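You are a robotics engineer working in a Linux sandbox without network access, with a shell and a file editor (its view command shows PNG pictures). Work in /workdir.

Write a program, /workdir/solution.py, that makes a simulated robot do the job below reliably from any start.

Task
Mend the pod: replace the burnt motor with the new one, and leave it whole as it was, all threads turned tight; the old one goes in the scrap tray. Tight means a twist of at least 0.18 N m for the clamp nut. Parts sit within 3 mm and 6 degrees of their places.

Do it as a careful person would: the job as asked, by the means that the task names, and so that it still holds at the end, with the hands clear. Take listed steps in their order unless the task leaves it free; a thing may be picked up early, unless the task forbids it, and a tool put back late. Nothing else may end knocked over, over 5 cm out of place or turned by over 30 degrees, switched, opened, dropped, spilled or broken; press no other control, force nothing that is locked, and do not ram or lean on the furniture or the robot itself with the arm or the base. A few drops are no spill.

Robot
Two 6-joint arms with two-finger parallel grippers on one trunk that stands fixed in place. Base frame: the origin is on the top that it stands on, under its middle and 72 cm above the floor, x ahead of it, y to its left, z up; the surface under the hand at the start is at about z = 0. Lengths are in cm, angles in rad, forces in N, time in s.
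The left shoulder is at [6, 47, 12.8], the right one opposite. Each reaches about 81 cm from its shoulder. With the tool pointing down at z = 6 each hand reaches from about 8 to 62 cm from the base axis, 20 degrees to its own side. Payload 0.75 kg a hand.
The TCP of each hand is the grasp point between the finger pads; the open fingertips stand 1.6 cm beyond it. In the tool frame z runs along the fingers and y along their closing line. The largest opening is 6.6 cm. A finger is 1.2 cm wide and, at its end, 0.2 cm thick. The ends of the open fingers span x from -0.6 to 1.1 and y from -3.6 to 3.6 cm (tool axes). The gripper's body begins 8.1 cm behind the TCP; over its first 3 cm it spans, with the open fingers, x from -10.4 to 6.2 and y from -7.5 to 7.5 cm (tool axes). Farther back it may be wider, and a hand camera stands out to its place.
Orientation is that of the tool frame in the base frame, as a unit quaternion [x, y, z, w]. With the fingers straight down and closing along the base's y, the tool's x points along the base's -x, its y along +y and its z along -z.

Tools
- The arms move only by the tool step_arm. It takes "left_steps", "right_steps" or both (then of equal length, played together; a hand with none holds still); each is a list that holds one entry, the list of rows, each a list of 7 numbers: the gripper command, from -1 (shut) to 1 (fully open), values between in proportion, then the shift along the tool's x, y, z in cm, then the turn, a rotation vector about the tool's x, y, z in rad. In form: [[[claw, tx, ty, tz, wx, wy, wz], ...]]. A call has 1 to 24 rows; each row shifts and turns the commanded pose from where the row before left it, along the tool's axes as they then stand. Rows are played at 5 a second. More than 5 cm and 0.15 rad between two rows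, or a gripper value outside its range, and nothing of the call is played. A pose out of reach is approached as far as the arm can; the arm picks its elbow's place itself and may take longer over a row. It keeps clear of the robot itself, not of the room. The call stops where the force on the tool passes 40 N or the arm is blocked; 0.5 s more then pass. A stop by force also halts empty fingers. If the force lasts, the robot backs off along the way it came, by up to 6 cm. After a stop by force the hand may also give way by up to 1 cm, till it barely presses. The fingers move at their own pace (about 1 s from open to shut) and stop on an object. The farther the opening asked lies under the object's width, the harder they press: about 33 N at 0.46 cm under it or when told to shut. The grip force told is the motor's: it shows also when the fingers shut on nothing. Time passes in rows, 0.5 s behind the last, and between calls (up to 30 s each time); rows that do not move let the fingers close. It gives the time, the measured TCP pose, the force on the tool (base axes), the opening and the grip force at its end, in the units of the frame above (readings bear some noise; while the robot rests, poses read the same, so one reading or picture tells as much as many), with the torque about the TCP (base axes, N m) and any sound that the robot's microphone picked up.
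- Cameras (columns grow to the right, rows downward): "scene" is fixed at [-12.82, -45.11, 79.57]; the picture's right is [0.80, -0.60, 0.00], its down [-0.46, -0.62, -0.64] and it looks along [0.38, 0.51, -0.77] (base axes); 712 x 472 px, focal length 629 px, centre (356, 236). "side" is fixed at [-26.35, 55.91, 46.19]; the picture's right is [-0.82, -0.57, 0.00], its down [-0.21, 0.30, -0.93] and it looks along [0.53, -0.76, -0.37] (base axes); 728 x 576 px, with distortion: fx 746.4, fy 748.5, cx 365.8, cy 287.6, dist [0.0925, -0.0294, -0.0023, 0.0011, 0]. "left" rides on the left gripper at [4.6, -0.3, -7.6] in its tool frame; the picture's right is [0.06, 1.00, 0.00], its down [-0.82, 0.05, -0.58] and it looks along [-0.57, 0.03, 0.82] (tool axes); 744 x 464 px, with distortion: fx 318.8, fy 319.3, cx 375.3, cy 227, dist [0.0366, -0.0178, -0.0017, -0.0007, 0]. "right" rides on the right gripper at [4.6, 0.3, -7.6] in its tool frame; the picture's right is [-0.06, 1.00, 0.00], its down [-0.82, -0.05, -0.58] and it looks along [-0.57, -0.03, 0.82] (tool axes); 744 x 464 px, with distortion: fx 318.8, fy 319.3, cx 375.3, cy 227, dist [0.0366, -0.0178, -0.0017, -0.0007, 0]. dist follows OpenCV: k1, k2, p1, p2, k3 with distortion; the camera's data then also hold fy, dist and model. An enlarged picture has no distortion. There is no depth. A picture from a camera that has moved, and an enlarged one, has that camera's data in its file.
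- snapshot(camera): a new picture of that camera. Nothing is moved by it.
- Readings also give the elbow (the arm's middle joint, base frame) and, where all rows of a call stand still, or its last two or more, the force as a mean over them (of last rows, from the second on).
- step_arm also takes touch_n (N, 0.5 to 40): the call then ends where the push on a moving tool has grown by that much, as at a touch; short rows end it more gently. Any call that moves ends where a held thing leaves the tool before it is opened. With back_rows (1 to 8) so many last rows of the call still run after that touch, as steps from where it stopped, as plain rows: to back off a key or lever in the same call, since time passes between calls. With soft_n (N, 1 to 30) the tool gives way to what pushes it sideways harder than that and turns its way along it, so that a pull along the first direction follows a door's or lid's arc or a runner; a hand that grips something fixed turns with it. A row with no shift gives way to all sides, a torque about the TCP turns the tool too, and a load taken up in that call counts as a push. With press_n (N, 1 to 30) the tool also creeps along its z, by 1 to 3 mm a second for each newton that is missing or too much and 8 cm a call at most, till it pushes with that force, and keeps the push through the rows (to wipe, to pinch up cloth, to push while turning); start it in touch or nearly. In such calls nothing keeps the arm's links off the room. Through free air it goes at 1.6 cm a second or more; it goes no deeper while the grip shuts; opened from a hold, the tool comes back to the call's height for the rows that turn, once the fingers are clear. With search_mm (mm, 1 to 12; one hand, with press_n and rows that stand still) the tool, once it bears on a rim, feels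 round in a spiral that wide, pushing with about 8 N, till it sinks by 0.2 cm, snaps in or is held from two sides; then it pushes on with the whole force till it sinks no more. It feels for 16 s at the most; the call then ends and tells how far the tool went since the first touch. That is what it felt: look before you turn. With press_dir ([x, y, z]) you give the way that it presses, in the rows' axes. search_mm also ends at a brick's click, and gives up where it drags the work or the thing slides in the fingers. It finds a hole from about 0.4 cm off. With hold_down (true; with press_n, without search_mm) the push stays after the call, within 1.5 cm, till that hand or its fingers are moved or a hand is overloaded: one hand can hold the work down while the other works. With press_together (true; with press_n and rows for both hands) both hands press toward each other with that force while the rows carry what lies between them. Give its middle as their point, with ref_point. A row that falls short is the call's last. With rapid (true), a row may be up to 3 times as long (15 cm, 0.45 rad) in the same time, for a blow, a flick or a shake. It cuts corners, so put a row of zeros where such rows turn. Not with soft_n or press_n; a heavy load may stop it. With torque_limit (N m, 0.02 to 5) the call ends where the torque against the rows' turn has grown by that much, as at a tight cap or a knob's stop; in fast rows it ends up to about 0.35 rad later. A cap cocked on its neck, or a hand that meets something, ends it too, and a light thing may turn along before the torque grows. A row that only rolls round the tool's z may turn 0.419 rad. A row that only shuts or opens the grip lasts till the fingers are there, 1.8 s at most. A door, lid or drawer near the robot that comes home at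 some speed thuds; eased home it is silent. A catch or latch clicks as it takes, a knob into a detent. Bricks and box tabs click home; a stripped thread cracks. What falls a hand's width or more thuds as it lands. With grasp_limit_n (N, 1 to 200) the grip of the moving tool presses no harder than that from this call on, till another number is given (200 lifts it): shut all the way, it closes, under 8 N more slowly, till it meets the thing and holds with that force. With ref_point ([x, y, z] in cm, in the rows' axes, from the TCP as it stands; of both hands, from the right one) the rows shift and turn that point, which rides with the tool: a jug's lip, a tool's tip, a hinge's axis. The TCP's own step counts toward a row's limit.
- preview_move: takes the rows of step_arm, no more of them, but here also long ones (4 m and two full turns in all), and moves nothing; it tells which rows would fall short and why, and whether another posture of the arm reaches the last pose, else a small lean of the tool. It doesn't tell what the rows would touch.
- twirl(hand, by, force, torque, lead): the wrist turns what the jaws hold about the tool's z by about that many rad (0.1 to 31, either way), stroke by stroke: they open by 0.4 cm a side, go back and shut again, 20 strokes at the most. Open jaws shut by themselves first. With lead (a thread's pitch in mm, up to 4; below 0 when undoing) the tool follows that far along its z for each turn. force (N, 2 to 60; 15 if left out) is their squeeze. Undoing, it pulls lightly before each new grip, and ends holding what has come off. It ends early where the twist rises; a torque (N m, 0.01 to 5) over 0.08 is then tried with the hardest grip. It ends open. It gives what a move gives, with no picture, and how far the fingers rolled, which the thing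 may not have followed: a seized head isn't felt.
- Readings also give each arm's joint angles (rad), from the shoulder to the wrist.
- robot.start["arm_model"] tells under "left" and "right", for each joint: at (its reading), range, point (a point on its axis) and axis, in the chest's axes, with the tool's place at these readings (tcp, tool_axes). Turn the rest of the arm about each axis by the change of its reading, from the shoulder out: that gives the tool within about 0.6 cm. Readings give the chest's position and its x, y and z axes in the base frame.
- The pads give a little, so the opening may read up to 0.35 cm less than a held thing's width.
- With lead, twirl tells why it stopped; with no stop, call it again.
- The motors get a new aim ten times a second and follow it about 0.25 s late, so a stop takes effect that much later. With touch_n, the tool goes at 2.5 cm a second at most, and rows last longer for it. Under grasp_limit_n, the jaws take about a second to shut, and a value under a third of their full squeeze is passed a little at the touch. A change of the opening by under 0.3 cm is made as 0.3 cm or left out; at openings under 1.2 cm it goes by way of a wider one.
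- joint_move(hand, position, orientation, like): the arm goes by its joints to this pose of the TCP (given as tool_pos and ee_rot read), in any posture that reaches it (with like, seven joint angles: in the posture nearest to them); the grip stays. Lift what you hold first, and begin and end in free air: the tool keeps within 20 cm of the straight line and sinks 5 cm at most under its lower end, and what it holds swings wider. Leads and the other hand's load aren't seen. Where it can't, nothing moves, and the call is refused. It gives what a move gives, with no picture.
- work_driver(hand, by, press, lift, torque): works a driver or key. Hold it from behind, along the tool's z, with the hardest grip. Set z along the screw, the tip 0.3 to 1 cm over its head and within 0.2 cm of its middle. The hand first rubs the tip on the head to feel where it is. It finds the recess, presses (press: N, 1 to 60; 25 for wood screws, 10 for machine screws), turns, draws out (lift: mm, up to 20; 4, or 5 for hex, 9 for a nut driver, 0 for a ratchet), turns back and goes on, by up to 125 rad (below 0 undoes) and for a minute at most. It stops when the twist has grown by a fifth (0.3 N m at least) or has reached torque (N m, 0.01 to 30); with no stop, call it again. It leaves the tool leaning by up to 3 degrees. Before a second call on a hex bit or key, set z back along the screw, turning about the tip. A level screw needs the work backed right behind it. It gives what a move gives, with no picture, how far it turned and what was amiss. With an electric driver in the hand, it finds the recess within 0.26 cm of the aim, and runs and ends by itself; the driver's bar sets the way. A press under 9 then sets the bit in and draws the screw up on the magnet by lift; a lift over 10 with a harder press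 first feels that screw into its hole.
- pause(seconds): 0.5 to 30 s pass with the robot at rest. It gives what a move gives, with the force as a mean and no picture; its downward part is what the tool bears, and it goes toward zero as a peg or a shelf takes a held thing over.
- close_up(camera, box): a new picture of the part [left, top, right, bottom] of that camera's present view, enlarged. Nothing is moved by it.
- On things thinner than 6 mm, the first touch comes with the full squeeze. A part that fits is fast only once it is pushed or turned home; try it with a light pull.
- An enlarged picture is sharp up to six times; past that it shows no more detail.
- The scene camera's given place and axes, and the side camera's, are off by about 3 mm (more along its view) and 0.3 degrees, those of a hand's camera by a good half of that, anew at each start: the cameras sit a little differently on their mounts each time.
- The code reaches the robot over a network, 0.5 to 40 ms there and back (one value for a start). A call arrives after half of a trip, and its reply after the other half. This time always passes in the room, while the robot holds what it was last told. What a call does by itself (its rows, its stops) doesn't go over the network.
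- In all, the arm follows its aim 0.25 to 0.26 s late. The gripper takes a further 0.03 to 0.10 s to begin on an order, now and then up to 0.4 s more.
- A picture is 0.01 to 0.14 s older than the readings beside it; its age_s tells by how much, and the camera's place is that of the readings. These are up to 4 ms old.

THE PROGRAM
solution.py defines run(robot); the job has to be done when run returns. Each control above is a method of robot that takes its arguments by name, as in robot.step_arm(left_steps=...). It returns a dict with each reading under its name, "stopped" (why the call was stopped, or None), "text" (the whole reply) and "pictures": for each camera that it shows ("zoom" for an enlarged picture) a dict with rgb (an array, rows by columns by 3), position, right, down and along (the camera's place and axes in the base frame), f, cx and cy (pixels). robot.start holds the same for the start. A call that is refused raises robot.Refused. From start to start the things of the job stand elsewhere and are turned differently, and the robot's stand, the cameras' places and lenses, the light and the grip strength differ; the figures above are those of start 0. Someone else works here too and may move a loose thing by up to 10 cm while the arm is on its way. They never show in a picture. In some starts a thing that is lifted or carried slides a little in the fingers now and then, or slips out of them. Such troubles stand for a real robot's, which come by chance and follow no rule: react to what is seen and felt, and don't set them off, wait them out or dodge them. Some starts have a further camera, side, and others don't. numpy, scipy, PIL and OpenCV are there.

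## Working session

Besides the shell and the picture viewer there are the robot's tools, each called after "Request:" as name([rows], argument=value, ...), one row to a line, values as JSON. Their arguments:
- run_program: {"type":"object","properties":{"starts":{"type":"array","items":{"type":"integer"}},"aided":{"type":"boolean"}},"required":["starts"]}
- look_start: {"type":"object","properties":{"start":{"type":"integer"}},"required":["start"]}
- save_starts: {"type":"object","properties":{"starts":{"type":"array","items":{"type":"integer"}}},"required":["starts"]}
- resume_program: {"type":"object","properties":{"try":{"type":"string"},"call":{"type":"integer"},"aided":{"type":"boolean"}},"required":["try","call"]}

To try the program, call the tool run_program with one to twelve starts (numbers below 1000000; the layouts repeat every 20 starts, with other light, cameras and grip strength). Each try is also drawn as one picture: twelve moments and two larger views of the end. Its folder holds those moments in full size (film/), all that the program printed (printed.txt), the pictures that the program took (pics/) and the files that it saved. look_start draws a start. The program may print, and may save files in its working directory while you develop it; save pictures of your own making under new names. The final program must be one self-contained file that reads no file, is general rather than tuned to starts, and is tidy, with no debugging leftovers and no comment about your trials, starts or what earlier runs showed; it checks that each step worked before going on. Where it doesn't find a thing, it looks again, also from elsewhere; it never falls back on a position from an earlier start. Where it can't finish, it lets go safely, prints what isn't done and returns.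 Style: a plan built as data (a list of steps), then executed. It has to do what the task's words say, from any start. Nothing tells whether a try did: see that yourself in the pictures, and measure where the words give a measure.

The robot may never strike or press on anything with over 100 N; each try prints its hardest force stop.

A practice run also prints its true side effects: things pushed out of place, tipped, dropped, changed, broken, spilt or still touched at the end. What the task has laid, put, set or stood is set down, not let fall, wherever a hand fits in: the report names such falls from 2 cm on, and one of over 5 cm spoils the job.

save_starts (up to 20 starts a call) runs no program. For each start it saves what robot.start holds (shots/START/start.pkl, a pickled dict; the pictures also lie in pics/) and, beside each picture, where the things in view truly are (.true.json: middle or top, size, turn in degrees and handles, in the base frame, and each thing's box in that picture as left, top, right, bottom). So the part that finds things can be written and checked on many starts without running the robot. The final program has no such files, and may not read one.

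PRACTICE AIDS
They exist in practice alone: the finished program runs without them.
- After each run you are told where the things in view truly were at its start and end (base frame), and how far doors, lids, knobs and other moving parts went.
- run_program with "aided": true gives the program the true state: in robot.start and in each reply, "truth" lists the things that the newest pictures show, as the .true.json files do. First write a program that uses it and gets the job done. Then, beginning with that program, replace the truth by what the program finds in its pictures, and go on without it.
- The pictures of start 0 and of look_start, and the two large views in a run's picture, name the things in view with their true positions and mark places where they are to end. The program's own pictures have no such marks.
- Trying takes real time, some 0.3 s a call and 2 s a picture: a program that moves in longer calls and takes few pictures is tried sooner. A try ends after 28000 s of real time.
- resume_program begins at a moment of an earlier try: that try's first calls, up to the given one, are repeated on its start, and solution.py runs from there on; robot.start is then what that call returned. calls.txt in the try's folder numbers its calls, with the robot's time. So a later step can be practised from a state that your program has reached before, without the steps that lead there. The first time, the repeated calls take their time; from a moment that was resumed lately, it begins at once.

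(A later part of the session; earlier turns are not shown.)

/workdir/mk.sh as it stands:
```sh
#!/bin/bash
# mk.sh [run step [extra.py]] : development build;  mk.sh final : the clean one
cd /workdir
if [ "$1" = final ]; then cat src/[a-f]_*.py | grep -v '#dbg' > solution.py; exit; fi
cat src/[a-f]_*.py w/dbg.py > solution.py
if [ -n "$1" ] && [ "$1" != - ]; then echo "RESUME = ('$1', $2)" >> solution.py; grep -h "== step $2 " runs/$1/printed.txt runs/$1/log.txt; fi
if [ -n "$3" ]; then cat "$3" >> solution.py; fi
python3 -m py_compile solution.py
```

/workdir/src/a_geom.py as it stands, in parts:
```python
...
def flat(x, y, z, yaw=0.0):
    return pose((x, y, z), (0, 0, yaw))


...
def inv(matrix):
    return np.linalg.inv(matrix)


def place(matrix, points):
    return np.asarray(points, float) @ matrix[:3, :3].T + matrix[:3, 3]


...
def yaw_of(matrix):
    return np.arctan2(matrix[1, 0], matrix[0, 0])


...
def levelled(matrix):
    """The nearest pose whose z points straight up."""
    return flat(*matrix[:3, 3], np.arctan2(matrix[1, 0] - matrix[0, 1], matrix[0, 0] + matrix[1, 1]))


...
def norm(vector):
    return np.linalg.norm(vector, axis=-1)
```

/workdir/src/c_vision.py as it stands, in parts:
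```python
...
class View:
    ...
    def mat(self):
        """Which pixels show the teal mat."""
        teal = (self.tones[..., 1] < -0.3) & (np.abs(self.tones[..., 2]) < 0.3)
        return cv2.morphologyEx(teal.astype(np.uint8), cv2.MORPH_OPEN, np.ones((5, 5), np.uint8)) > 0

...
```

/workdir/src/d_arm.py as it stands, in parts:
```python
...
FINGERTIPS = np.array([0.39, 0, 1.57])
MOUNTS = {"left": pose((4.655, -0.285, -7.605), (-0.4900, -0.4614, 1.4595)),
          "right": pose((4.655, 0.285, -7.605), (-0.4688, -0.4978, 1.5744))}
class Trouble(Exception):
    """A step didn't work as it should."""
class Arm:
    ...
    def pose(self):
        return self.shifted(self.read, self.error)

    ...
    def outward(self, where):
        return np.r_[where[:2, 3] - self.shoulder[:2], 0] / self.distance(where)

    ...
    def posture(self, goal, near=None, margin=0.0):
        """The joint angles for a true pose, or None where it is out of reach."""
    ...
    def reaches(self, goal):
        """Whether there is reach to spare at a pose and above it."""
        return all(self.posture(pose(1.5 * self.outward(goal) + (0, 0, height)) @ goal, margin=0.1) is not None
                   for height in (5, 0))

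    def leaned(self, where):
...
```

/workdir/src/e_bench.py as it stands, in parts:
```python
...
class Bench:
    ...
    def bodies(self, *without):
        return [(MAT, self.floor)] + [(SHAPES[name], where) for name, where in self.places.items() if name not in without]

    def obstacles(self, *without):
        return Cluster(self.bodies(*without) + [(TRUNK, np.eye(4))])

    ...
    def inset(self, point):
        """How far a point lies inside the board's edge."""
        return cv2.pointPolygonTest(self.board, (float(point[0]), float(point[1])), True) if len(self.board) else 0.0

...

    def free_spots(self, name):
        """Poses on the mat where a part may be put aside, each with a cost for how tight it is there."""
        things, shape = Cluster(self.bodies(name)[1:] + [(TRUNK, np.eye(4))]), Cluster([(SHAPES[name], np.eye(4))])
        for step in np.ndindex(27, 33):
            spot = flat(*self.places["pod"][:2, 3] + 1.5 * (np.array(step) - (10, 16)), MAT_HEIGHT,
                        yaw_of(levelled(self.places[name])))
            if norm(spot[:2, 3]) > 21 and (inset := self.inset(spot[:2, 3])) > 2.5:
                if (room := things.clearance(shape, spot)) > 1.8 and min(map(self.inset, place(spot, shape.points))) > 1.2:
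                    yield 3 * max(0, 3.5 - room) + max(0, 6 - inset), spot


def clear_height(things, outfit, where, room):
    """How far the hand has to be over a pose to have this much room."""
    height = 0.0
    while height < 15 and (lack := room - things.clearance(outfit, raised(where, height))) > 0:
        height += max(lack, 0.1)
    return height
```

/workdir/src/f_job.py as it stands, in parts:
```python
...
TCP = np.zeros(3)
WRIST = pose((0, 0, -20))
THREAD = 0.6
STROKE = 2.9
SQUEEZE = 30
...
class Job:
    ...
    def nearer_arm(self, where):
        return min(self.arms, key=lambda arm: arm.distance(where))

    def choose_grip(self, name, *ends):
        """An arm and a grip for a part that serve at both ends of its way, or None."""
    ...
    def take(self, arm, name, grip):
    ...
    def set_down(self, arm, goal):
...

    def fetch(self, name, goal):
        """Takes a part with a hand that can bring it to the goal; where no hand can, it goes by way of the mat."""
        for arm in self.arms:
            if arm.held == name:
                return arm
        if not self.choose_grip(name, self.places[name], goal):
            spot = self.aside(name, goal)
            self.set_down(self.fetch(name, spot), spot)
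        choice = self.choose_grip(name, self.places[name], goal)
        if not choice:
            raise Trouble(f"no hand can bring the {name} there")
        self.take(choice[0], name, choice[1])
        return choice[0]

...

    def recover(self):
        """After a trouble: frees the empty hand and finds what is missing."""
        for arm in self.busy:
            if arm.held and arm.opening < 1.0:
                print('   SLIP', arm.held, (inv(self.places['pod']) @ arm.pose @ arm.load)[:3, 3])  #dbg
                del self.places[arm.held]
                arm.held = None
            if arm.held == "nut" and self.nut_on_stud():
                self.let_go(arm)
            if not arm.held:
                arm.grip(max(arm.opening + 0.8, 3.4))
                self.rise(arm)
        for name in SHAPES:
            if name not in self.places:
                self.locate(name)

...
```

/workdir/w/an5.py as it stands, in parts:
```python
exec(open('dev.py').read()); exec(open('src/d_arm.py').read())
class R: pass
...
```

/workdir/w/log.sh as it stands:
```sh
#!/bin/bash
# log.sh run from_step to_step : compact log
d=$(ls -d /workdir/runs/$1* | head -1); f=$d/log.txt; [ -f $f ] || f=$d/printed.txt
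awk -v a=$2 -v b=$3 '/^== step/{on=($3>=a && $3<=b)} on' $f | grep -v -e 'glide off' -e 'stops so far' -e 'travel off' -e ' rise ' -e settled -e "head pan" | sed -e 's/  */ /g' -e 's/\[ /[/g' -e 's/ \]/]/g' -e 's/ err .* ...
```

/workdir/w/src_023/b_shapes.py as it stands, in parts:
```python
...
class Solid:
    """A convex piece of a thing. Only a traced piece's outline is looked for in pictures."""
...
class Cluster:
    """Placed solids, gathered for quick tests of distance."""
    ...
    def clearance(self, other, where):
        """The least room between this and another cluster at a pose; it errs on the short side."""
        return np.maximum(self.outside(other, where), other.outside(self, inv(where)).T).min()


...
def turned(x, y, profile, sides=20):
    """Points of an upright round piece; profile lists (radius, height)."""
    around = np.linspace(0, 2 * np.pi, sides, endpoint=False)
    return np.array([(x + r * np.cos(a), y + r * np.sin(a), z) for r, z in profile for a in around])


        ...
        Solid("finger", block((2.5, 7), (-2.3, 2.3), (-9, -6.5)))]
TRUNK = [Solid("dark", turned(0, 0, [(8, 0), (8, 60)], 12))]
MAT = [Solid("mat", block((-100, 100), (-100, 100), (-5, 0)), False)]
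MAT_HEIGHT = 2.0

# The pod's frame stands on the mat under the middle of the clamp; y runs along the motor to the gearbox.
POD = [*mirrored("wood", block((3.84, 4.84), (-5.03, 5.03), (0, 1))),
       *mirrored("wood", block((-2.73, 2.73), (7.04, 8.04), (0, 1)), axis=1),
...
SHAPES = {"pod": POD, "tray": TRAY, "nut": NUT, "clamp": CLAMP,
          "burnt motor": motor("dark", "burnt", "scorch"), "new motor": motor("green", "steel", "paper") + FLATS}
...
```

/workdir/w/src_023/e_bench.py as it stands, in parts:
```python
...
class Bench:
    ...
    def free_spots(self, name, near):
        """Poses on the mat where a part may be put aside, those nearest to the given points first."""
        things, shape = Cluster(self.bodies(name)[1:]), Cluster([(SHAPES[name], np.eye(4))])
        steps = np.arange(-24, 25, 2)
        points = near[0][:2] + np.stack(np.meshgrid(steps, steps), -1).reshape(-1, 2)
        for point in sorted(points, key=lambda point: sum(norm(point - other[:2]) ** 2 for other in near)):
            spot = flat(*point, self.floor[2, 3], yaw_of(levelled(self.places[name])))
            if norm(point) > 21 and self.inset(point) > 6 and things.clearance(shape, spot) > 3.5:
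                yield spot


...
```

```bash
cd /workdir && python3 - <<'E'
def sub(path, old, new):
    s=open(path).read(); assert s.count(old)==1,(path,old,s.count(old)); open(path,'w').write(s.replace(old,new))
sub('src/b_shapes.py','TRUNK = [Solid("dark", turned(0, 0, [(8, 0), (8, 60)], 12))]\n','')
B='src/e_bench.py'
sub(B,'Cluster(self.bodies(*without) + [(TRUNK, np.eye(4))])','Cluster(self.bodies(*without))')
sub(B,'Cluster(self.bodies(name)[1:] + [(TRUNK, np.eye(4))])','Cluster(self.bodies(name)[1:])')
A='src/d_arm.py'
sub(A,'''        return all(self.posture(pose(1.5 * self.outward(goal) + (0, 0, height)) @ goal, margin=0.1) is not None
                   for height in (5, 0))
''','''        return norm((goal @ WRIST)[:2, 3]) > TRUNK and norm(goal[:2, 3]) > TRUNK - 5 and all(
            self.posture(pose(self.outward(goal) + (0, 0, height)) @ goal, margin=0.1) is not None for height in (4, 0))
''')
sub(A,'''MOUNTS =''','''WRIST = pose((0, 0, -20))
TRUNK = 19.5
MOUNTS =''')
J='src/f_job.py'
sub(J,'WRIST = pose((0, 0, -20))\n','')
s=open(J).read()
a=s.index('    def fetch('); b=s.index('    def recover(')
s=s[:a]+'''    def holder(self, name):
        return next((arm for arm in self.arms if arm.held == name), None)

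    def can_bring(self, name, goal):
        arm = self.holder(name)
        return arm.reaches(goal @ inv(arm.load)) if arm else self.choose_grip(name, self.places[name], goal)

    def fetch(self, name, goal):
        """Takes a part with a hand that can bring it to the goal; where no hand can, it goes by way of the mat."""
        if not self.can_bring(name, goal):
            spot = self.aside(name, goal)
            self.set_down(self.fetch(name, spot), spot)
        if not self.holder(name):
            choice = self.choose_grip(name, self.places[name], goal)
            if not choice:
                raise Trouble(f"no hand can bring the {name} there")
            self.take(choice[0], name, choice[1])
        return self.holder(name)

    def aside(self, name, *bound):
        """A free spot on the mat that a part can be brought to, and from there to where it is bound.

        It is near, and well within the reach of the arms concerned.
        """
        ends = [self.places[name], *bound]
        spots = self.bench.spots(yaw_of(levelled(ends[0])))
        points = np.array([spot[:2, 3] for spot in spots])
        costs = np.mean([norm(points - end[:2, 3]) for end in ends], 0) + 2 * np.maximum(TRUNK + 9 - norm(points), 0)
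        costs += 2 * np.max([norm(points - self.nearer_arm(end).shoulder[:2]) for end in ends], 0).clip(46)
        for room in (3.5, 1.8):
            for spot in self.bench.free(name, [spots[k] for k in np.argsort(costs) if costs[k] < costs.min() + 50 / room], room):
                if self.can_bring(name, spot) and all(self.choose_grip(name, spot, goal) for goal in bound):
                    return spot
        raise Trouble(f"there is no room for the {name}")

'''+s[b:]
open(J,'w').write(s)
s=open(B).read()
a=s.index('    def free_spots('); b=s.index('def clear_height(')
s=s[:a]+'''    def spots(self, yaw):
        """Poses all over the mat."""
        low, high = self.board.min(0), self.board.max(0)
        return [flat(x, y, MAT_HEIGHT, yaw) for x in np.arange(low[0], high[0], 1.0) for y in np.arange(low[1], high[1], 1.5)
                if self.inset((x, y)) > 2.5]

    def free(self, name, spots, room):
        """Those spots where a part has this much room all round."""
        things, shape = Cluster(self.bodies(name)[1:]), Cluster([(SHAPES[name], np.eye(4))])
        return (spot for spot in spots
                if things.clearance(shape, spot) > room and min(map(self.inset, place(spot, shape.points))) > room)


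'''+s[b:]
open(B,'w').write(s)
E
time python3 w/o2.py 0 1; python3 -m cProfile -s cumtime w/o2.py 0 1 | head -45 | cut -c1-150
```

```text
0 0 [23.7 -6. ] r:cla@(0,0) r:bur@(0,-1) r:new@(-4,-18) r:cla@(5,-13) r:nut@(11,-5) top 11.0 ok
1 0 [33.7 -6. ] r:cla@(0,0) r:bur@(0,-1) r:new@(-4,-18) r:cla@(-0,-11) r:nut@(7,-11) top 11.0 ok
2 0 [23.7 -1. ] r:cla@(0,0) l:bur@(0,-1) r:new@(-4,-18) r:cla@(7,-14) r:nut@(9,-8) top 11.0 ok
5 0 [28.7  4. ] l:cla@(0,0) l:bur@(0,-1) r:new@(-4,-18) l:cla@(11,17) l:nut@(11,12) top 12.7 ok
6 0 [28.7  9. ] l:cla@(0,0) l:bur@(0,-1) r:new@(-4,-18) l:cla@(11,14) l:nut@(13,9) top 12.7 ok
11 0 [28.7 -1. ] r:cla@(0,0) l:bur@(0,-1) r:new@(-4,-18) r:cla@(8,-17) r:nut@(7,-11) top 11.0 ok
14 0 [23.7  4. ] l:cla@(0,0) l:bur@(0,-1) r:new@(-4,-18) l:cla@(11,14) l:nut@(13,9) top 12.7 ok
16 0 [28.7 -6. ] r:cla@(0,0) r:bur@(0,-1) r:new@(-4,-18) r:cla@(-0,-11) r:nut@(9,-8) top 11.0 ok
17 0 [33.7 -1. ] r:cla@(0,0) l:bur@(0,-1) r:new@(-4,-18) r:cla@(8,-19) r:nut@(3,-13) top 11.0 ok
0 0 [23.7 -6. ] r:cla@(0,0) r:bur@(0,-1) r:new@(-4,-18) r:cla@(5,-13) r:nut@(11,-5) top 11.0 ok
1 0 [33.7 -6. ] r:cla@(0,0) r:bur@(0,-1) r:new@(-4,-18) r:cla@(-0,-11) r:nut@(7,-11) top 11.0 ok
2 0 [23.7 -1. ] r:cla@(0,0) l:bur@(0,-1) r:new@(-4,-18) r:cla@(7,-14) r:nut@(9,-8) top 11.0 ok
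5 0 [28.7  4. ] l:cla@(0,0) l:bur@(0,-1) r:new@(-4,-18) l:cla@(11,17) l:nut@(11,12) top 12.7 ok
6 0 [28.7  9. ] l:cla@(0,0) l:bur@(0,-1) r:new@(-4,-18) l:cla@(11,14) l:nut@(13,9) top 12.7 ok
11 0 [28.7 -1. ] r:cla@(0,0) l:bur@(0,-1) r:new@(-4,-18) r:cla@(8,-17) r:nut@(7,-11) top 11.0 ok
14 0 [23.7  4. ] l:cla@(0,0) l:bur@(0,-1) r:new@(-4,-18) l:cla@(11,14) l:nut@(13,9) top 12.7 ok
16 0 [28.7 -6. ] r:cla@(0,0) r:bur@(0,-1) r:new@(-4,-18) r:cla@(-0,-11) r:nut@(9,-8) top 11.0 ok
17 0 [33.7 -1. ] r:cla@(0,0) l:bur@(0,-1) r:new@(-4,-18) r:cla@(8,-19) r:nut@(3,-13) top 11.0 ok
         13752621 function calls (13737803 primitive calls) in 28.451 seconds

   Ordered by: cumulative time

   ncalls  tottime  percall  cumtime  percall filename:lineno(function)
    384/1    0.004    0.000   28.452   28.452 {built-in method builtins.exec}
        1    0.017    0.017   28.452   28.452 o2.py:1(<module>)
        9    0.002    0.000   27.888    3.099 o2.py:40(dry)
      171    0.017    0.000   17.310    0.101 f_job.py:140(cross)
      141    0.002    0.000   15.888    0.113 f_job.py:132(travel)
     8414    0.621    0.000   12.624    0.002 d_arm.py:85(posture)
    12904    0.212    0.000   10.971    0.001 b_shapes.py:33(clearance)
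       54    0.001    0.000   10.575    0.196 f_job.py:275(fetch)
    25808    4.571    0.000   10.399    0.000 b_shapes.py:29(outside)
    39975    2.539    0.000    8.809    0.000 d_arm.py:73(forward)
       18    0.003    0.000    8.716    0.484 f_job.py:397(put_aside)
       18    0.000    0.000    8.623    0.479 f_job.py:408(fit)
       45    0.001    0.000    7.719    0.172 o2.py:30(take)
       45    0.004    0.000    7.718    0.172 f_job.py:195(take)
     1629    0.013    0.000    7.512    0.005 d_arm.py:114(postures)
      714    0.005    0.000    6.018    0.008 o2.py:7(follow)
     2682    0.020    0.000    5.916    0.002 e_bench.py:73(clear_height)
    51616    5.511    0.000    5.511    0.000 {method 'reduceat' of 'numpy.ufunc' objects}
      543    0.003    0.000    4.681    0.009 d_arm.py:172(move)
        9    0.000    0.000    4.663    0.518 f_job.py:402(scrap)
     2106    0.024    0.000    4.440    0.002 d_arm.py:106(leaned)
       18    0.023    0.001    4.402    0.245 f_job.py:287(aside)
      180    0.005    0.000    4.144    0.023 f_job.py:150(rise)
       41    0.004    0.000    3.869    0.094 e_bench.py:69(<genexpr>)
       27    0.001    0.000    3.804    0.141 f_job.py:236(lower_into_seat)
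       27    0.001    0.000    3.282    0.122 f_job.py:227(set_down)
       30    0.001    0.000    3.226    0.108 f_job.py:160(park)
   302169    2.373    0.000    3.193    0.000 a_geom.py:14(pose)
       99    0.014    0.000    2.935    0.030 f_job.py:180(choose_grip)
      714    0.067    0.000    2.715    0.004 d_arm.py:122(way)
    26544    0.621    0.000    2.449    0.000 a_geom.py:38(turn_of)
real	0m23.646s
user	0m29.539s
sys	0m1.330s
```

```bash
cd /workdir && python3 - <<'E'
def sub(path, old, new):
    s=open(path).read(); assert s.count(old)==1,(path,old,s.count(old)); open(path,'w').write(s.replace(old,new))
sub('src/b_shapes.py','MAT_HEIGHT = 2.0\n','''MAT_HEIGHT = 2.0
# The leaflet leans back from the board's far edge.
LEAFLET = [Solid("paper", [(x, y, z) for x, z in ((0.5, 0), (14, 26.5), (20, 0)) for y in (-60, 60)], False)]
''')
sub('src/e_bench.py','Cluster(self.bodies(*without))','Cluster(self.bodies(*without) + [(LEAFLET, flat(self.board[:, 0].max(), 0, 0))] * ("pod" in self.places))')
E
(python3 w/o2.py 1 7 > w/o2a.txt & python3 w/o2.py 7 13 > w/o2b.txt; wait); cat w/o2a.txt w/o2b.txt | awk '/FAIL/ || NF>13' | cut -c1-330; cat w/o2a.txt w/o2b.txt | wc -l; grep -ho 'top [0-9.]*' w/o2[ab].txt | sort | uniq -c | tail -8
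```

```text
0 1 [23.7 -6. ] r:cla@(0,0) r:bur@(0,-1) r:new@(2,-21) r:cla@(8,-19) top 11.0 FAIL there is no room for the nut {'pod': [0.0, 0.0], 'tray': [-0.5, 19.5], 'new motor': [0.0, -0.6], 'nut': [19.1, -4.0], 'clamp': [0.0, 0.0], 'burnt motor': [-0.5, 19.5]}
0 7 [23.7 -6. ] r:cla@(0,0) r:bur@(0,-1) r:new@(5,-18) r:cla@(-2,-12) top 11.0 FAIL there is no room for the nut {'pod': [0.0, 0.0], 'tray': [-0.5, 19.5], 'new motor': [0.0, -0.6], 'nut': [10.3, 1.7], 'clamp': [0.0, 0.0], 'burnt motor': [-0.5, 19.5]}
2 7 [23.7 -1. ] r:cla@(0,0) l:bur@(0,-1) r:new@(-3,-12) r:cla@(16,-14) top 11.0 FAIL there is no room for the nut {'pod': [0.0, 0.0], 'tray': [-0.5, 19.5], 'new motor': [0.0, -0.6], 'nut': [8.3, -1.3], 'clamp': [0.0, 0.0], 'burnt motor': [-0.5, 19.5]}
16 7 [28.7 -6. ] r:cla@(0,0) r:bur@(0,-1) r:new@(5,-18) r:cla@(-7,-10) top 11.0 FAIL there is no room for the nut {'pod': [0.0, 0.0], 'tray': [-0.5, 19.5], 'new motor': [0.0, -0.6], 'nut': [8.3, -1.3], 'clamp': [0.0, 0.0], 'burnt motor': [-0.5, 19.5]}
108
     70 top 11.0
      1 top 11.1
      1 top 11.3
     36 top 12.7
```

```bash
cd /workdir && ./mk.sh
```

```text
(no output)
```

Request:
run_program(starts=[100,101,102,103,105,106,107,111,114,116,117,118], aided=true)

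```text
start 100: the program ran to its end; ended at 606 s after 468 calls; force stops 0; side effects: none; picture: runs/025_start100/film.png
truly, at the start (base frame, cm): new motor middle [19.9, -24.5, 3.1], turned 0.0 degrees; motor clamp middle [23.7, -6.0, 6.3], turned -90.0 degrees; clamp nut middle [26.5, -6.0, 6.9], turned -90.0 degrees; burnt motor middle [23.7, -6.6, 4.5], turned -90.0 degrees; scrap tray top [23.2, 13.5, 2.4], turned -90.0 degrees; drive pod base middle [25.7, -5.9, 5.4], turned -90.0 degrees; scrap tray middle [23.2, 13.5, 3.2], turned -90.0 degrees; teal work board middle [27.7, -6.0, 1.5], turned -90.0 degrees; pod leaflet middle [54.4, -6.0, 13.3], turned -90.0 degrees
truly, at the end (base frame, cm): new motor middle [23.7, -6.6, 4.5], turned -90.0 degrees; motor clamp middle [23.7, -6.0, 6.3], turned -91.0 degrees; clamp nut middle [26.5, -6.0, 6.9], turned 62.0 degrees; burnt motor middle [23.3, 13.5, 3.5], turned -89.0 degrees; scrap tray top [23.2, 13.5, 2.4], turned -90.0 degrees; scrap tray middle [23.2, 13.5, 3.2], turned -90.0 degrees; drive pod base middle [25.7, -5.9, 5.4], turned -91.0 degrees; teal work board middle [27.7, -6.0, 1.5], turned -90.0 degrees; pod leaflet middle [54.4, -6.0, 13.3], turned -90.0 degrees
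Done.

start 101: the program ran to its end; ended at 667 s after 519 calls; force stops 0; side effects: none; picture: runs/025_start101/film.png
truly, at the start (base frame, cm): new motor middle [29.9, -24.5, 3.1], turned 0.0 degrees; motor clamp middle [33.7, -6.0, 6.3], turned -90.0 degrees; clamp nut middle [36.5, -6.0, 6.9], turned -90.0 degrees; burnt motor middle [33.7, -6.6, 4.5], turned -90.0 degrees; scrap tray top [33.2, 13.5, 2.4], turned -90.0 degrees; scrap tray middle [33.2, 13.5, 3.2], turned -90.0 degrees; drive pod base middle [35.7, -5.8, 5.4], turned -90.0 degrees; teal work board middle [37.7, -6.0, 1.5], turned -90.0 degrees; pod leaflet middle [64.7, -6.3, 13.3], turned -90.0 degrees
truly, at the end (base frame, cm): new motor middle [33.7, -6.6, 4.5], turned -91.0 degrees; motor clamp middle [33.7, -6.0, 6.3], turned -91.0 degrees; clamp nut middle [36.5, -6.0, 6.9], turned 89.0 degrees; burnt motor middle [33.3, 13.5, 3.5], turned -90.0 degrees; scrap tray top [33.2, 13.5, 2.4], turned -90.0 degrees; scrap tray middle [33.2, 13.5, 3.2], turned -90.0 degrees; drive pod base middle [35.7, -5.9, 5.4], turned -90.0 degrees; teal work board middle [37.7, -6.0, 1.5], turned -90.0 degrees
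Done.

start 102: the program ran to its end; ended at 669 s after 504 calls; force stops 0; side effects: none; picture: runs/025_start102/film.png
truly, at the start (base frame, cm): new motor middle [19.9, -19.5, 3.1], turned 0.0 degrees; motor clamp middle [23.7, -1.0, 6.3], turned -90.0 degrees; clamp nut middle [26.5, -1.0, 6.9], turned -90.0 degrees; burnt motor middle [23.7, -1.6, 4.5], turned -90.0 degrees; scrap tray top [23.2, 18.5, 2.4], turned -90.0 degrees; scrap tray middle [23.2, 18.5, 3.2], turned -90.0 degrees; drive pod base middle [25.7, -0.9, 5.4], turned -90.0 degrees; teal work board middle [27.7, -1.0, 1.5], turned -90.0 degrees; pod leaflet middle [54.4, -1.0, 13.3], turned -90.0 degrees
truly, at the end (base frame, cm): new motor middle [23.7, -1.5, 4.5], turned -91.0 degrees; motor clamp middle [23.8, -1.0, 6.3], turned -90.0 degrees; clamp nut middle [26.5, -1.0, 6.9], turned 3.0 degrees; burnt motor middle [23.4, 18.5, 3.5], turned -90.0 degrees; scrap tray top [23.2, 18.5, 2.4], turned -90.0 degrees; scrap tray middle [23.2, 18.5, 3.2], turned -90.0 degrees; drive pod base middle [25.7, -0.8, 5.4], turned -90.0 degrees; teal work board middle [27.7, -1.0, 1.5], turned -90.0 degrees; pod leaflet middle [54.4, -1.0, 13.3], turned -90.0 degrees
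Trouble: unscrew the clamp nut: the right hand met something
Trouble: unscrew the clamp nut: the nut doesn't turn
Done.

start 103: the program ran to its end; ended at 966 s after 907 calls; force stops 0; side effects: none; picture: runs/025_start103/film.png
truly, at the start (base frame, cm): new motor middle [19.9, -19.5, 3.1], turned 0.0 degrees; motor clamp middle [23.7, -1.0, 6.3], turned -90.0 degrees; clamp nut middle [26.5, -1.0, 6.9], turned -90.0 degrees; burnt motor middle [23.7, -1.6, 4.5], turned -90.0 degrees; scrap tray top [23.2, 18.5, 2.4], turned -90.0 degrees; scrap tray middle [23.2, 18.5, 3.2], turned -90.0 degrees; drive pod base middle [25.7, -0.9, 5.4], turned -90.0 degrees; teal work board middle [27.7, -1.0, 1.5], turned -90.0 degrees; pod leaflet middle [54.4, -1.0, 13.3], turned -90.0 degrees
truly, at the end (base frame, cm): new motor middle [23.8, -1.5, 4.5], turned -90.0 degrees; motor clamp middle [23.7, -0.9, 6.3], turned -90.0 degrees; clamp nut middle [26.6, -0.9, 6.9], turned 72.0 degrees; burnt motor middle [23.3, 18.5, 3.5], turned -90.0 degrees; scrap tray top [23.2, 18.5, 2.4], turned -90.0 degrees; scrap tray middle [23.2, 18.5, 3.2], turned -90.0 degrees; drive pod base middle [25.8, -0.8, 5.4], turned -90.0 degrees; teal work board middle [27.7, -1.0, 1.5], turned -90.0 degrees; pod leaflet middle [54.4, -1.0, 13.3], turned -90.0 degrees
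Trouble: tighten the clamp nut: the nut isn't tight
Trouble: tighten the clamp nut: the nut isn't tight
Trouble: tighten the clamp nut: the nut isn't tight
Done.

start 105: the program ran to its end; ended at 632 s after 479 calls; force stops 0; side effects: none; picture: runs/025_start105/film.png
truly, at the start (base frame, cm): new motor middle [24.9, -14.5, 3.1], turned 0.0 degrees; motor clamp middle [28.7, 4.0, 6.3], turned -90.0 degrees; clamp nut middle [31.5, 4.0, 6.9], turned -90.0 degrees; burnt motor middle [28.7, 3.4, 4.5], turned -90.0 degrees; scrap tray top [28.2, 23.5, 2.4], turned -90.0 degrees; scrap tray middle [28.2, 23.5, 3.2], turned -90.0 degrees; drive pod base middle [30.7, 4.2, 5.4], turned -90.0 degrees; teal work board middle [32.7, 4.0, 1.5], turned -90.0 degrees; pod leaflet middle [59.4, 4.0, 13.3], turned -90.0 degrees
truly, at the end (base frame, cm): new motor middle [28.7, 3.4, 4.5], turned -90.0 degrees; motor clamp middle [28.7, 3.9, 6.3], turned -90.0 degrees; clamp nut middle [31.5, 4.0, 6.9], turned -17.0 degrees; burnt motor middle [28.3, 23.4, 3.5], turned -89.0 degrees; scrap tray top [28.2, 23.5, 2.4], turned -90.0 degrees; scrap tray middle [28.2, 23.5, 3.2], turned -90.0 degrees; drive pod base middle [30.7, 4.1, 5.4], turned -90.0 degrees; teal work board middle [32.7, 4.0, 1.5], turned -90.0 degrees; pod leaflet middle [59.4, 4.0, 13.3], turned -90.0 degrees
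Done.

start 106: the program ran to its end; ended at 669 s after 523 calls; force stops 0; side effects: none; picture: runs/025_start106/film.png
truly, at the start (base frame, cm): new motor middle [24.9, -9.5, 3.1], turned 0.0 degrees; motor clamp middle [28.7, 9.0, 6.3], turned -90.0 degrees; clamp nut middle [31.5, 9.0, 6.9], turned -90.0 degrees; burnt motor middle [28.7, 8.4, 4.5], turned -90.0 degrees; scrap tray top [28.2, 28.5, 2.4], turned -90.0 degrees; drive pod base middle [30.7, 9.2, 5.4], turned -90.0 degrees; teal work board middle [32.7, 9.0, 1.5], turned -90.0 degrees; scrap tray middle [28.2, 28.5, 3.2], turned -90.0 degrees; pod leaflet middle [59.4, 9.0, 13.3], turned -90.0 degrees
truly, at the end (base frame, cm): new motor middle [28.8, 8.4, 4.5], turned -90.0 degrees; motor clamp middle [28.7, 8.9, 6.3], turned -90.0 degrees; clamp nut middle [31.5, 9.0, 6.9], turned 24.0 degrees; burnt motor middle [28.3, 28.2, 3.5], turned -88.0 degrees; scrap tray top [28.2, 28.5, 2.4], turned -90.0 degrees; scrap tray middle [28.2, 28.5, 3.2], turned -90.0 degrees; drive pod base middle [30.7, 9.1, 5.4], turned -90.0 degrees; teal work board middle [32.7, 9.0, 1.5], turned -90.0 degrees; pod leaflet middle [59.4, 9.0, 13.3], turned -90.0 degrees
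Trouble: screw the clamp nut on: the nut isn't seen where it should be
Done.

start 107: the program ran to its end; ended at 654 s after 510 calls; force stops 0; side effects: none; picture: runs/025_start107/film.png
truly, at the start (base frame, cm): new motor middle [19.9, -19.5, 3.1], turned 0.0 degrees; motor clamp middle [23.7, -1.0, 6.3], turned -90.0 degrees; clamp nut middle [26.5, -1.0, 6.9], turned -90.0 degrees; burnt motor middle [23.7, -1.6, 4.5], turned -90.0 degrees; scrap tray top [23.2, 18.5, 2.4], turned -90.0 degrees; scrap tray middle [23.2, 18.5, 3.2], turned -90.0 degrees; drive pod base middle [25.7, -0.9, 5.4], turned -90.0 degrees; teal work board middle [27.7, -1.0, 1.5], turned -90.0 degrees; pod leaflet middle [54.4, -1.0, 13.3], turned -90.0 degrees
truly, at the end (base frame, cm): new motor middle [23.7, -1.6, 4.5], turned -90.0 degrees; motor clamp middle [23.7, -1.0, 6.3], turned -90.0 degrees; clamp nut middle [26.5, -1.0, 6.9], turned 100.0 degrees; burnt motor middle [23.2, 18.5, 3.5], turned -90.0 degrees; scrap tray top [23.2, 18.5, 2.4], turned -90.0 degrees; scrap tray middle [23.2, 18.5, 3.2], turned -90.0 degrees; drive pod base middle [25.7, -0.9, 5.4], turned -91.0 degrees; teal work board middle [27.7, -1.0, 1.5], turned -90.0 degrees; pod leaflet middle [54.4, -1.0, 13.3], turned -90.0 degrees
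Done.

start 111: the program ran to its end; ended at 652 s after 496 calls; force stops 0; side effects: none; picture: runs/025_start111/film.png
truly, at the start (base frame, cm): new motor middle [24.9, -19.5, 3.1], turned 0.0 degrees; motor clamp middle [28.7, -1.0, 6.3], turned -90.0 degrees; clamp nut middle [31.5, -1.0, 6.9], turned -90.0 degrees; burnt motor middle [28.7, -1.6, 4.5], turned -90.0 degrees; scrap tray top [28.2, 18.5, 2.4], turned -90.0 degrees; drive pod base middle [30.7, -0.8, 5.4], turned -90.0 degrees; teal work board middle [32.7, -1.0, 1.5], turned -90.0 degrees; scrap tray middle [28.2, 18.5, 3.2], turned -90.0 degrees; pod leaflet middle [59.4, -1.0, 13.3], turned -90.0 degrees
truly, at the end (base frame, cm): new motor middle [28.7, -1.5, 4.5], turned -90.0 degrees; motor clamp middle [28.8, -1.0, 6.3], turned -91.0 degrees; clamp nut middle [31.5, -1.0, 6.9], turned 70.0 degrees; burnt motor middle [28.3, 18.4, 3.5], turned -90.0 degrees; scrap tray top [28.2, 18.5, 2.4], turned -90.0 degrees; scrap tray middle [28.2, 18.5, 3.2], turned -90.0 degrees; drive pod base middle [30.7, -0.8, 5.4], turned -90.0 degrees; teal work board middle [32.7, -1.0, 1.5], turned -90.0 degrees
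Done.

start 114: the program ran to its end; ended at 402 s after 449 calls; force stops 0; side effects: none; picture: runs/025_start114/film.png
truly, at the start (base frame, cm): new motor middle [19.9, -14.5, 3.1], turned 0.0 degrees; motor clamp middle [23.7, 4.0, 6.3], turned -90.0 degrees; clamp nut middle [26.5, 4.0, 6.9], turned -90.0 degrees; burnt motor middle [23.7, 3.4, 4.5], turned -90.0 degrees; scrap tray top [23.2, 23.5, 2.4], turned -90.0 degrees; scrap tray middle [23.2, 23.5, 3.2], turned -90.0 degrees; drive pod base middle [25.7, 4.1, 5.4], turned -90.0 degrees; teal work board middle [27.7, 4.0, 1.5], turned -90.0 degrees; pod leaflet middle [54.4, 4.0, 13.3], turned -90.0 degrees
truly, at the end (base frame, cm): new motor middle [19.9, -14.5, 3.1], turned 0.0 degrees; motor clamp middle [23.7, 4.0, 6.3], turned -90.0 degrees; clamp nut middle [27.6, 6.4, 7.0], turned -85.0 degrees; burnt motor middle [23.7, 3.4, 4.5], turned -90.0 degrees; scrap tray top [23.2, 23.5, 2.4], turned -90.0 degrees; scrap tray middle [23.2, 23.5, 3.2], turned -90.0 degrees; teal work board middle [27.7, 4.0, 1.5], turned -90.0 degrees; drive pod base middle [25.7, 4.2, 5.4], turned -90.0 degrees; pod leaflet middle [54.4, 4.0, 13.3], turned -90.0 degrees
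Trouble: put the clamp nut aside: the nut left the fingers
Trouble: put the clamp nut aside: the nut wasn't found
Trouble: put the clamp nut aside: the nut wasn't found
Trouble: put the clamp nut aside: the nut wasn't found
Trouble: put the clamp nut aside: the nut wasn't found
Trouble: put the clamp nut aside: the nut wasn't found
Not done: put the clamp nut aside

start 116: the program ran to its end; ended at 697 s after 570 calls; force stops 0; side effects: none; picture: runs/025_start116/film.png
truly, at the start (base frame, cm): new motor middle [24.9, -24.5, 3.1], turned 0.0 degrees; motor clamp middle [28.7, -6.0, 6.3], turned -90.0 degrees; clamp nut middle [31.5, -6.0, 6.9], turned -90.0 degrees; burnt motor middle [28.7, -6.6, 4.5], turned -90.0 degrees; scrap tray top [28.2, 13.5, 2.4], turned -90.0 degrees; scrap tray middle [28.2, 13.5, 3.2], turned -90.0 degrees; drive pod base middle [30.7, -5.8, 5.4], turned -90.0 degrees; teal work board middle [32.7, -6.0, 1.5], turned -90.0 degrees; pod leaflet middle [59.4, -6.0, 13.3], turned -90.0 degrees
truly, at the end (base frame, cm): new motor middle [28.7, -6.6, 4.5], turned -90.0 degrees; motor clamp middle [28.7, -6.1, 6.3], turned -90.0 degrees; clamp nut middle [31.5, -6.0, 6.9], turned 66.0 degrees; burnt motor middle [28.2, 13.5, 3.5], turned -90.0 degrees; scrap tray top [28.2, 13.5, 2.4], turned -90.0 degrees; scrap tray middle [28.2, 13.5, 3.2], turned -90.0 degrees; drive pod base middle [30.7, -5.9, 5.4], turned -90.0 degrees; teal work board middle [32.7, -6.0, 1.5], turned -90.0 degrees; pod leaflet middle [59.4, -6.0, 13.3], turned -90.0 degrees
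Done.

start 117: the program ran to its end; ended at 732 s after 587 calls; force stops 0; side effects: none; picture: runs/025_start117/film.png
truly, at the start (base frame, cm): new motor middle [29.9, -19.5, 3.1], turned 0.0 degrees; motor clamp middle [33.7, -1.0, 6.3], turned -90.0 degrees; clamp nut middle [36.5, -1.0, 6.9], turned -90.0 degrees; burnt motor middle [33.7, -1.6, 4.5], turned -90.0 degrees; scrap tray top [33.2, 18.5, 2.4], turned -90.0 degrees; scrap tray middle [33.2, 18.5, 3.2], turned -90.0 degrees; drive pod base middle [35.7, -0.9, 5.4], turned -90.0 degrees; teal work board middle [37.7, -1.0, 1.5], turned -90.0 degrees; pod leaflet middle [64.4, -1.0, 13.3], turned -90.0 degrees
truly, at the end (base frame, cm): new motor middle [33.7, -1.6, 4.5], turned -90.0 degrees; motor clamp middle [33.7, -1.0, 6.3], turned -91.0 degrees; clamp nut middle [36.5, -1.0, 6.9], turned 98.0 degrees; burnt motor middle [33.2, 18.5, 3.5], turned -90.0 degrees; scrap tray top [33.2, 18.5, 2.4], turned -90.0 degrees; scrap tray middle [33.2, 18.5, 3.2], turned -90.0 degrees; drive pod base middle [35.7, -0.8, 5.4], turned -91.0 degrees; teal work board middle [37.7, -1.0, 1.5], turned -90.0 degrees
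Done.

start 118: the program ran to its end; ended at 671 s after 525 calls; force stops 0; side effects: none; picture: runs/025_start118/film.png
truly, at the start (base frame, cm): new motor middle [29.9, -19.5, 3.1], turned 0.0 degrees; motor clamp middle [33.7, -1.0, 6.3], turned -90.0 degrees; clamp nut middle [36.5, -1.0, 6.9], turned -90.0 degrees; burnt motor middle [33.7, -1.6, 4.5], turned -90.0 degrees; scrap tray top [33.2, 18.5, 2.4], turned -90.0 degrees; scrap tray middle [33.2, 18.5, 3.2], turned -90.0 degrees; drive pod base middle [35.7, -0.9, 5.4], turned -90.0 degrees; teal work board middle [37.7, -1.0, 1.5], turned -90.0 degrees; pod leaflet middle [64.4, -1.0, 13.3], turned -90.0 degrees
truly, at the end (base frame, cm): new motor middle [33.7, -1.6, 4.5], turned -90.0 degrees; motor clamp middle [33.7, -1.0, 6.3], turned -90.0 degrees; clamp nut middle [36.5, -1.0, 6.9], turned 60.0 degrees; burnt motor middle [33.3, 18.6, 3.5], turned -89.0 degrees; scrap tray top [33.2, 18.5, 2.4], turned -90.0 degrees; scrap tray middle [33.2, 18.5, 3.2], turned -90.0 degrees; drive pod base middle [35.7, -0.9, 5.4], turned -90.0 degrees; teal work board middle [37.7, -1.0, 1.5], turned -90.0 degrees
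Done.
```

```bash
cd /workdir; for s in 100 101 102 103 105 106 107 111 116 117 118; do echo "$s: $(grep -h friction runs/025_start$s/log.txt | tr -d '\n') n=$(grep -c ' tight ' runs/025_start$s/log.txt) : $(grep ' tight ' runs/025_start$s/log.txt | tail -14 | sed 's/.*\] \[\(.*\)\] .* true.*yaw \(.*\) tilt.*/\1/' | awk '{printf "%s ", $3}')"; done; w/log.sh 025_start103 8 8 200 | awk 'NR<8 || NR%6==0 || !/ tight /' | head -90
```

```text
100:    friction [ 0.   -0.04  0.02] n=6 : 0.21 0.28 0.26 0.33 0.36 0.34 
101:    friction [ 0.07 -0.03  0.01] n=13 : 0.12 0.2 0.17 0.2 0.2 0.19 0.27 0.24 0.27 0.27 0.29 0.29 0.32 
102:    friction [-0.05  0.    0.02] n=8 : 0.18 0.19 0.23 0.24 0.29 0.32 0.27 0.29 
103:    friction [-0.07  0.08  0.01]   friction [-0.1   0.02  0.02]   friction [ 0.08 -0.04  0.  ]   friction [ 0.03 -0.04  0.  ] n=333 : 0.13 0.12 0.13 0.13 0.16 0.14 0.2 0.17 0.16 0.23 0.24 0.27 0.29 0.27 
105:    friction [0.   0.03 0.02] n=7 : 0.14 0.24 0.29 0.27 0.27 0.31 0.34 
106:    friction [-0.1  -0.07  0.05] n=9 : 0.19 0.17 0.24 0.24 0.26 0.29 0.33 0.35 0.34 
107:    friction [-0.01  0.01  0.03] n=15 : 0.16 0.2 0.2 0.22 0.26 0.24 0.27 0.27 0.27 0.27 0.29 0.32 0.39 0.37 
111:    friction [-0.07  0.11  0.  ] n=16 : 0.2 0.21 0.19 0.17 0.21 0.17 0.15 0.14 0.18 0.21 0.25 0.29 0.29 0.28 
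116:    friction [-0.06  0.1   0.  ] n=14 : 0.14 0.18 0.18 0.17 0.15 0.12 0.18 0.19 0.23 0.22 0.27 0.25 0.28 0.28 
117:    friction [-0.1   0.11 -0.02] n=5 : 0.19 0.2 0.28 0.3 0.31 
118:    friction [0.04 0.   0.03] n=21 : 0.25 0.25 0.19 0.16 0.16 0.13 0.2 0.19 0.18 0.22 0.26 0.34 0.34 0.3 
== step 8 tighten the clamp nut (call 481, 614 s, real 430 s)
 friction [-0.07 0.08 0.01]
 look p489 r 0.86/247 tcp [2.68 0.17 6.98] yaw 126 w 3.4
 sight nut 0.82/50 pod [2.78 -0. 4.34] [0.19 -0.01 0.03] | true [2.9 0.1 5.] yaw 179.0 tilt 0
 tight -1.002 -0.98 [-0.1 -1.9 0.1] [0.09 0.06 0.03] 2.47 true [2.9 0.1 5.] yaw 178.0 tilt 0
 tight -0.981 -0.96 [-0.9 -2.6 0.] [0.12 0.03 0.06] 2.47 true [2.9 0.1 5.] yaw 177.0 tilt 0
 tight -0.962 -0.94 [-0.4 -1.6 -0.3] [0.12 0.05 -0.01] 2.47 true [2.9 0.1 5.] yaw 176.0 tilt 0
 tight -0.857 -0.84 [-1. -1.6 0.2] [0.23 -0.04 0.03] 2.47 true [2.9 0.1 5.] yaw 170.0 tilt 0
 tight -0.738 -0.72 [-2.6 -5. -0.6] [0.25 -0.14 0.04] 2.47 true [2.9 0.1 5.] yaw 163.0 tilt 0
 tight -0.621 -0.6 [-0.6 -1.6 1.4] [-0.02 -0.08 0.04] 2.47 true [2.9 0.1 5.] yaw 157.0 tilt 0
 tight -0.499 -0.48 [1. 2.2 5.] [-0.1 0.26 0.02] 2.47 true [2.9 0.1 5.] yaw 150.0 tilt 0
 tight -0.384 -0.36 [-0.9 -1.8 1.4] [-0.09 -0.04 0.04] 2.47 true [2.9 0.1 5.] yaw 144.0 tilt 0
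 tight -0.258 -0.24 [0.7 3. 4.6] [-0.13 0.24 0.06] 2.47 true [2.9 0.1 5.] yaw 137.0 tilt 0
 tight -0.141 -0.12 [-1.8 -2.9 0.9] [0.23 0.09 0.04] 2.47 true [2.9 0.1 5.] yaw 130.0 tilt 0
 tight -0.017 0.0 [1. 2.4 3.3] [-0.07 0.29 0.03] 2.47 true [2.9 0.1 5.] yaw 123.0 tilt 0
 tight 0.105 0.12 [0.9 0.6 1.2] [0.03 0.31 0.03] 2.47 true [2.8 0. 5.] yaw 116.0 tilt 0
 tight 0.227 0.24 [-1.3 -0.7 -0.3] [0.1 0.25 0.06] 2.47 true [2.8 0. 5.] yaw 109.0 tilt 0
 tight 0.349 0.36 [-0.2 0.4 0.1] [0.03 0.27 0.03] 2.47 true [2.8 0. 5.] yaw 102.0 tilt 0
 tight 0.459 0.48 [-3.8 -5.1 0.2] [0.3 0.03 0.05] 2.47 true [2.8 0. 5.] yaw 96.0 tilt 0
 tight 0.586 0.6 [1.5 4.2 5.3] [0.04 0.26 0.05] 2.47 true [2.8 0. 5.] yaw 89.0 tilt 0
 tight 0.703 0.72 [-0.4 2.1 1.2] [0. 0.22 0.04] 2.47 true [2.8 0. 5.] yaw 83.0 tilt 0
 look p587 r 0.91/230 tcp [2.86 0.01 6.73] yaw 22 w 3.46
 sight nut 0.93/63 pod [2.78 0.01 4.26] [0.06 -0.02 0.05] | true [2.8 0. 5.] yaw 77.0 tilt 0
Trouble: tighten the clamp nut: the nut isn't tight
 look p592 r 0.94/239 tcp [2.84 0.02 9.68] yaw 23 w 3.46
 friction [-0.1 0.02 0.02]
 look p605 r 0.87/248 tcp [2.82 -0. 7.69] yaw 126 w 3.46
 sight nut 0.77/44 pod [2.79 0.02 4.24] [0.13 0.15 -0.02] | true [2.8 0. 5.] yaw 77.0 tilt 0
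 tight -0.909 -0.897 [-0.4 -0.1 7.8] [-0.11 -0.08 0.04] 2.47 true [2.8 0. 5.] yaw 70.0 tilt 0
 tight -0.789 -0.777 [-1.2 -1.3 6.6] [-0.05 -0.14 0.05] 2.47 true [2.8 0. 5.] yaw 63.0 tilt 0
 tight -0.67 -0.657 [-0.7 -0.7 7.1] [-0.11 0.02 0.06] 2.47 true [2.8 0. 5.] yaw 56.0 tilt 0
 tight -0.545 -0.537 [-0.8 -0.2 6.9] [0.05 0.04 0.01] 2.47 true [2.8 0. 5.] yaw 49.0 tilt 0
 tight -0.426 -0.417 [-0.1 -0.8 7.9] [-0.17 -0.01 0.04] 2.47 true [2.8 0. 5.] yaw 42.0 tilt 0
 tight -0.3 -0.297 [-2.9 -4.7 3.4] [0.15 0.01 0.03] 2.47 true [2.8 0. 5.] yaw 35.0 tilt 0
 tight -0.18 -0.177 [-1.8 -5.3 3.3] [0.16 0.06 0.06] 2.47 true [2.8 0. 5.] yaw 28.0 tilt 0
 tight -0.07 -0.057 [-0.7 0.8 9.1] [-0.21 -0.05 0.01] 2.47 true [2.8 0. 5.] yaw 21.0 tilt 0
 tight 0.058 0.063 [-1.6 -1.8 4.] [0.19 0.08 0.03] 2.47 true [2.8 0. 5.] yaw 14.0 tilt 0
 tight 0.176 0.183 [-3. -5.4 1.4] [0.25 0.09 0.04] 2.47 true [2.8 0.1 5.] yaw 7.0 tilt 0
 tight 0.297 0.303 [-3. -5.6 4.6] [0.15 0.05 0.03] 2.47 true [2.8 0.1 5.] yaw 0.0 tilt 0
 tight 0.417 0.423 [-0.4 -1.1 6.7] [0.16 0.13 0.02] 2.47 true [2.8 0.1 5.] yaw -7.0 tilt 0
 tight 0.539 0.543 [0.2 1.9 7.4] [0.07 0.15 0.04] 2.47 true [2.9 0.1 5.] yaw -14.0 tilt 0
 tight 0.658 0.663 [-2.3 -5.6 4.2] [0.27 0.07 0.04] 2.47 true [2.9 0.1 5.] yaw -21.0 tilt 0
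 tight 0.777 0.783 [1.9 2.3 10.6] [-0.25 0.03 0.04] 2.47 true [2.9 0.1 5.] yaw -27.0 tilt 0
 look p702 r 0.96/241 tcp [2.84 -0.05 6.63] yaw 21 w 3.47
 sight nut 0.91/62 pod [2.78 0.02 4.23] [-0.07 -0.13 0.09] | true [2.9 0.1 5.] yaw -30.0 tilt 0
Trouble: tighten the clamp nut: the nut isn't tight
 look p707 r 0.92/246 tcp [2.74 0.05 9.57] yaw 21 w 3.47
 friction [0.08 -0.04 0.]
 look p723 r 0.87/239 tcp [2.69 -0.03 7.91] yaw 125 w 3.47
 sight nut 0.75/41 pod [2.76 0.02 4.22] [0.09 0.08 -0.02] | true [2.9 0.1 5.] yaw -30.0 tilt 0
 tight -0.946 -0.94 [-0.8 -0.8 6.4] [0.13 0. 0.01] 2.45 true [2.9 0.1 5.] yaw -33.0 tilt 0
 tight -0.819 -0.82 [-1.4 -0.5 6.5] [0.13 -0.13 0.02] 2.45 true [2.9 0.1 5.] yaw -41.0 tilt 0
 tight -0.696 -0.7 [-2. 0. 6.5] [0.05 -0.07 0.04] 2.45 true [2.9 0.1 5.] yaw -48.0 tilt 0
 tight -0.581 -0.58 [0. 2.6 8.3] [0. -0.1 0.06] 2.45 true [2.9 0.1 5.] yaw -54.0 tilt 0
 tight -0.459 -0.46 [-0.4 -1.2 7.4] [0.02 -0.02 0.02] 2.45 true [2.9 0.1 5.] yaw -61.0 tilt 0
 tight -0.339 -0.34 [0.5 3.5 7.6] [-0.07 -0.08 0.04] 2.45 true [2.9 0.1 5.] yaw -68.0 tilt 0
 tight -0.223 -0.22 [-1.8 -3.6 1.1] [0.21 -0.29 0.02] 2.45 true [2.9 0.1 5.] yaw -75.0 tilt 0
 tight -0.103 -0.1 [0.7 2.9 11.4] [-0.21 0. 0.02] 2.45 true [2.9 0.1 5.] yaw -81.0 tilt 0
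 tight 0.019 0.02 [-3.1 -4.6 3.8] [0.11 -0.09 0.03] 2.45 true [2.9 0.1 5.] yaw -88.0 tilt 0
 tight 0.141 0.14 [-0.9 -1. 5.5] [0.06 -0.07 0.05] 2.45 true [2.9 0.1 5.] yaw 265.0 tilt 0
 tight 0.262 0.26 [-1.8 -1.8 1.7] [0.2 -0.12 0.06] 2.45 true [2.9 0.1 5.] yaw 258.0 tilt 0
 tight 0.382 0.38 [-2.7 -1.6 2.2] [0.06 -0.19 0.03] 2.45 true [2.9 0.1 5.] yaw 251.0 tilt 0
 tight 0.503 0.5 [-1.8 -2.1 3.3] [0.1 -0.08 0.03] 2.45 true [2.9 0.1 5.] yaw 244.0 tilt 0
 tight 0.625 0.62 [0.9 2.8 5.9] [-0.03 0.03 0.02] 2.45 true [2.9 0.1 5.] yaw 237.0 tilt 0
 tight 0.744 0.74 [-2.7 -1.8 3.7] [0.06 -0.06 0.05] 2.45 true [2.9 0.1 5.] yaw 231.0 tilt 0
 look p819 r 0.93/230 tcp [2.87 -0.01 6.64] yaw 21 w 3.44
 sight nut 0.96/65 pod [2.79 0.02 4.22] [0.09 -0.02 -0.04] | true [2.9 0.1 5.] yaw 227.0 tilt 0
Trouble: tighten the clamp nut: the nut isn't tight
 look p824 r 0.96/249 tcp [2.77 0.03 9.41] yaw 20 w 3.44
 friction [0.03 -0.04 0.]
 look p831 r 0.87/242 tcp [2.61 -0.13 7.65] yaw 125 w 3.44
 sight nut 0.61/35 pod [2.77 0.01 4.22] [0.11 0.03 0.02] | true [2.9 0.1 5.] yaw 227.0 tilt 0
 tight -0.984 -0.974 [-3.7 -7. 0.2] [-0.03 -0.15 0.] 2.45 true [2.9 0.1 5.] yaw 225.0 tilt 0
 tight -0.86 -0.854 [-2.1 -2.4 7.3] [-0.15 0.09 0.06] 2.45 true [2.9 0.1 5.] yaw 218.0 tilt 0
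 tight -0.742 -0.734 [-1. -1.5 9.2] [-0.28 0.09 0.07] 2.45 true [2.9 0.1 5.] yaw 211.0 tilt 0
 tight -0.621 -0.614 [-2. -3.2 4.1] [-0.01 0.08 0.05] 2.45 true [2.9 0.1 5.] yaw 204.0 tilt 0
 tight -0.501 -0.494 [-1.6 -2.1 7.6] [-0.21 0.01 0.03] 2.45 true [2.9 0.1 5.] yaw 198.0 tilt 0
 tight -0.38 -0.374 [-3.2 -5. 1.4] [-0.08 -0.21 0.04] 2.45 true [2.9 0.1 5.] yaw 191.0 tilt 0
 tight -0.258 -0.254 [-3.9 -7.7 1.6] [0.08 0.22 0.03] 2.45 true [2.9 0.1 4.9] yaw 184.0 tilt 0
 tight -0.138 -0.134 [-2.8 -5.5 2.5] [0.02 0.23 0.1] 2.45 true [2.9 0.1 4.9] yaw 177.0 tilt 0
 tight -0.023 -0.014 [-1.5 -3.4 2.4] [0. 0.2 0.13] 2.45 true [2.9 0.1 4.9] yaw 170.0 tilt 0
 tight 0.087 0.106 [-1.8 -3.9 2.3] [-0.21 0.1 0.23] 2.45 true [2.9 0.1 4.9] yaw 165.0 tilt 0
 look p900 r 0.84/164 tcp [2.85 0.22 6.88] yaw 58 w 3.46
 sight nut 0.89/59 pod [2.76 0.02 4.21] [0.08 -0.04 0.] | true [2.9 0.1 4.9] yaw 162.0 tilt 0
```

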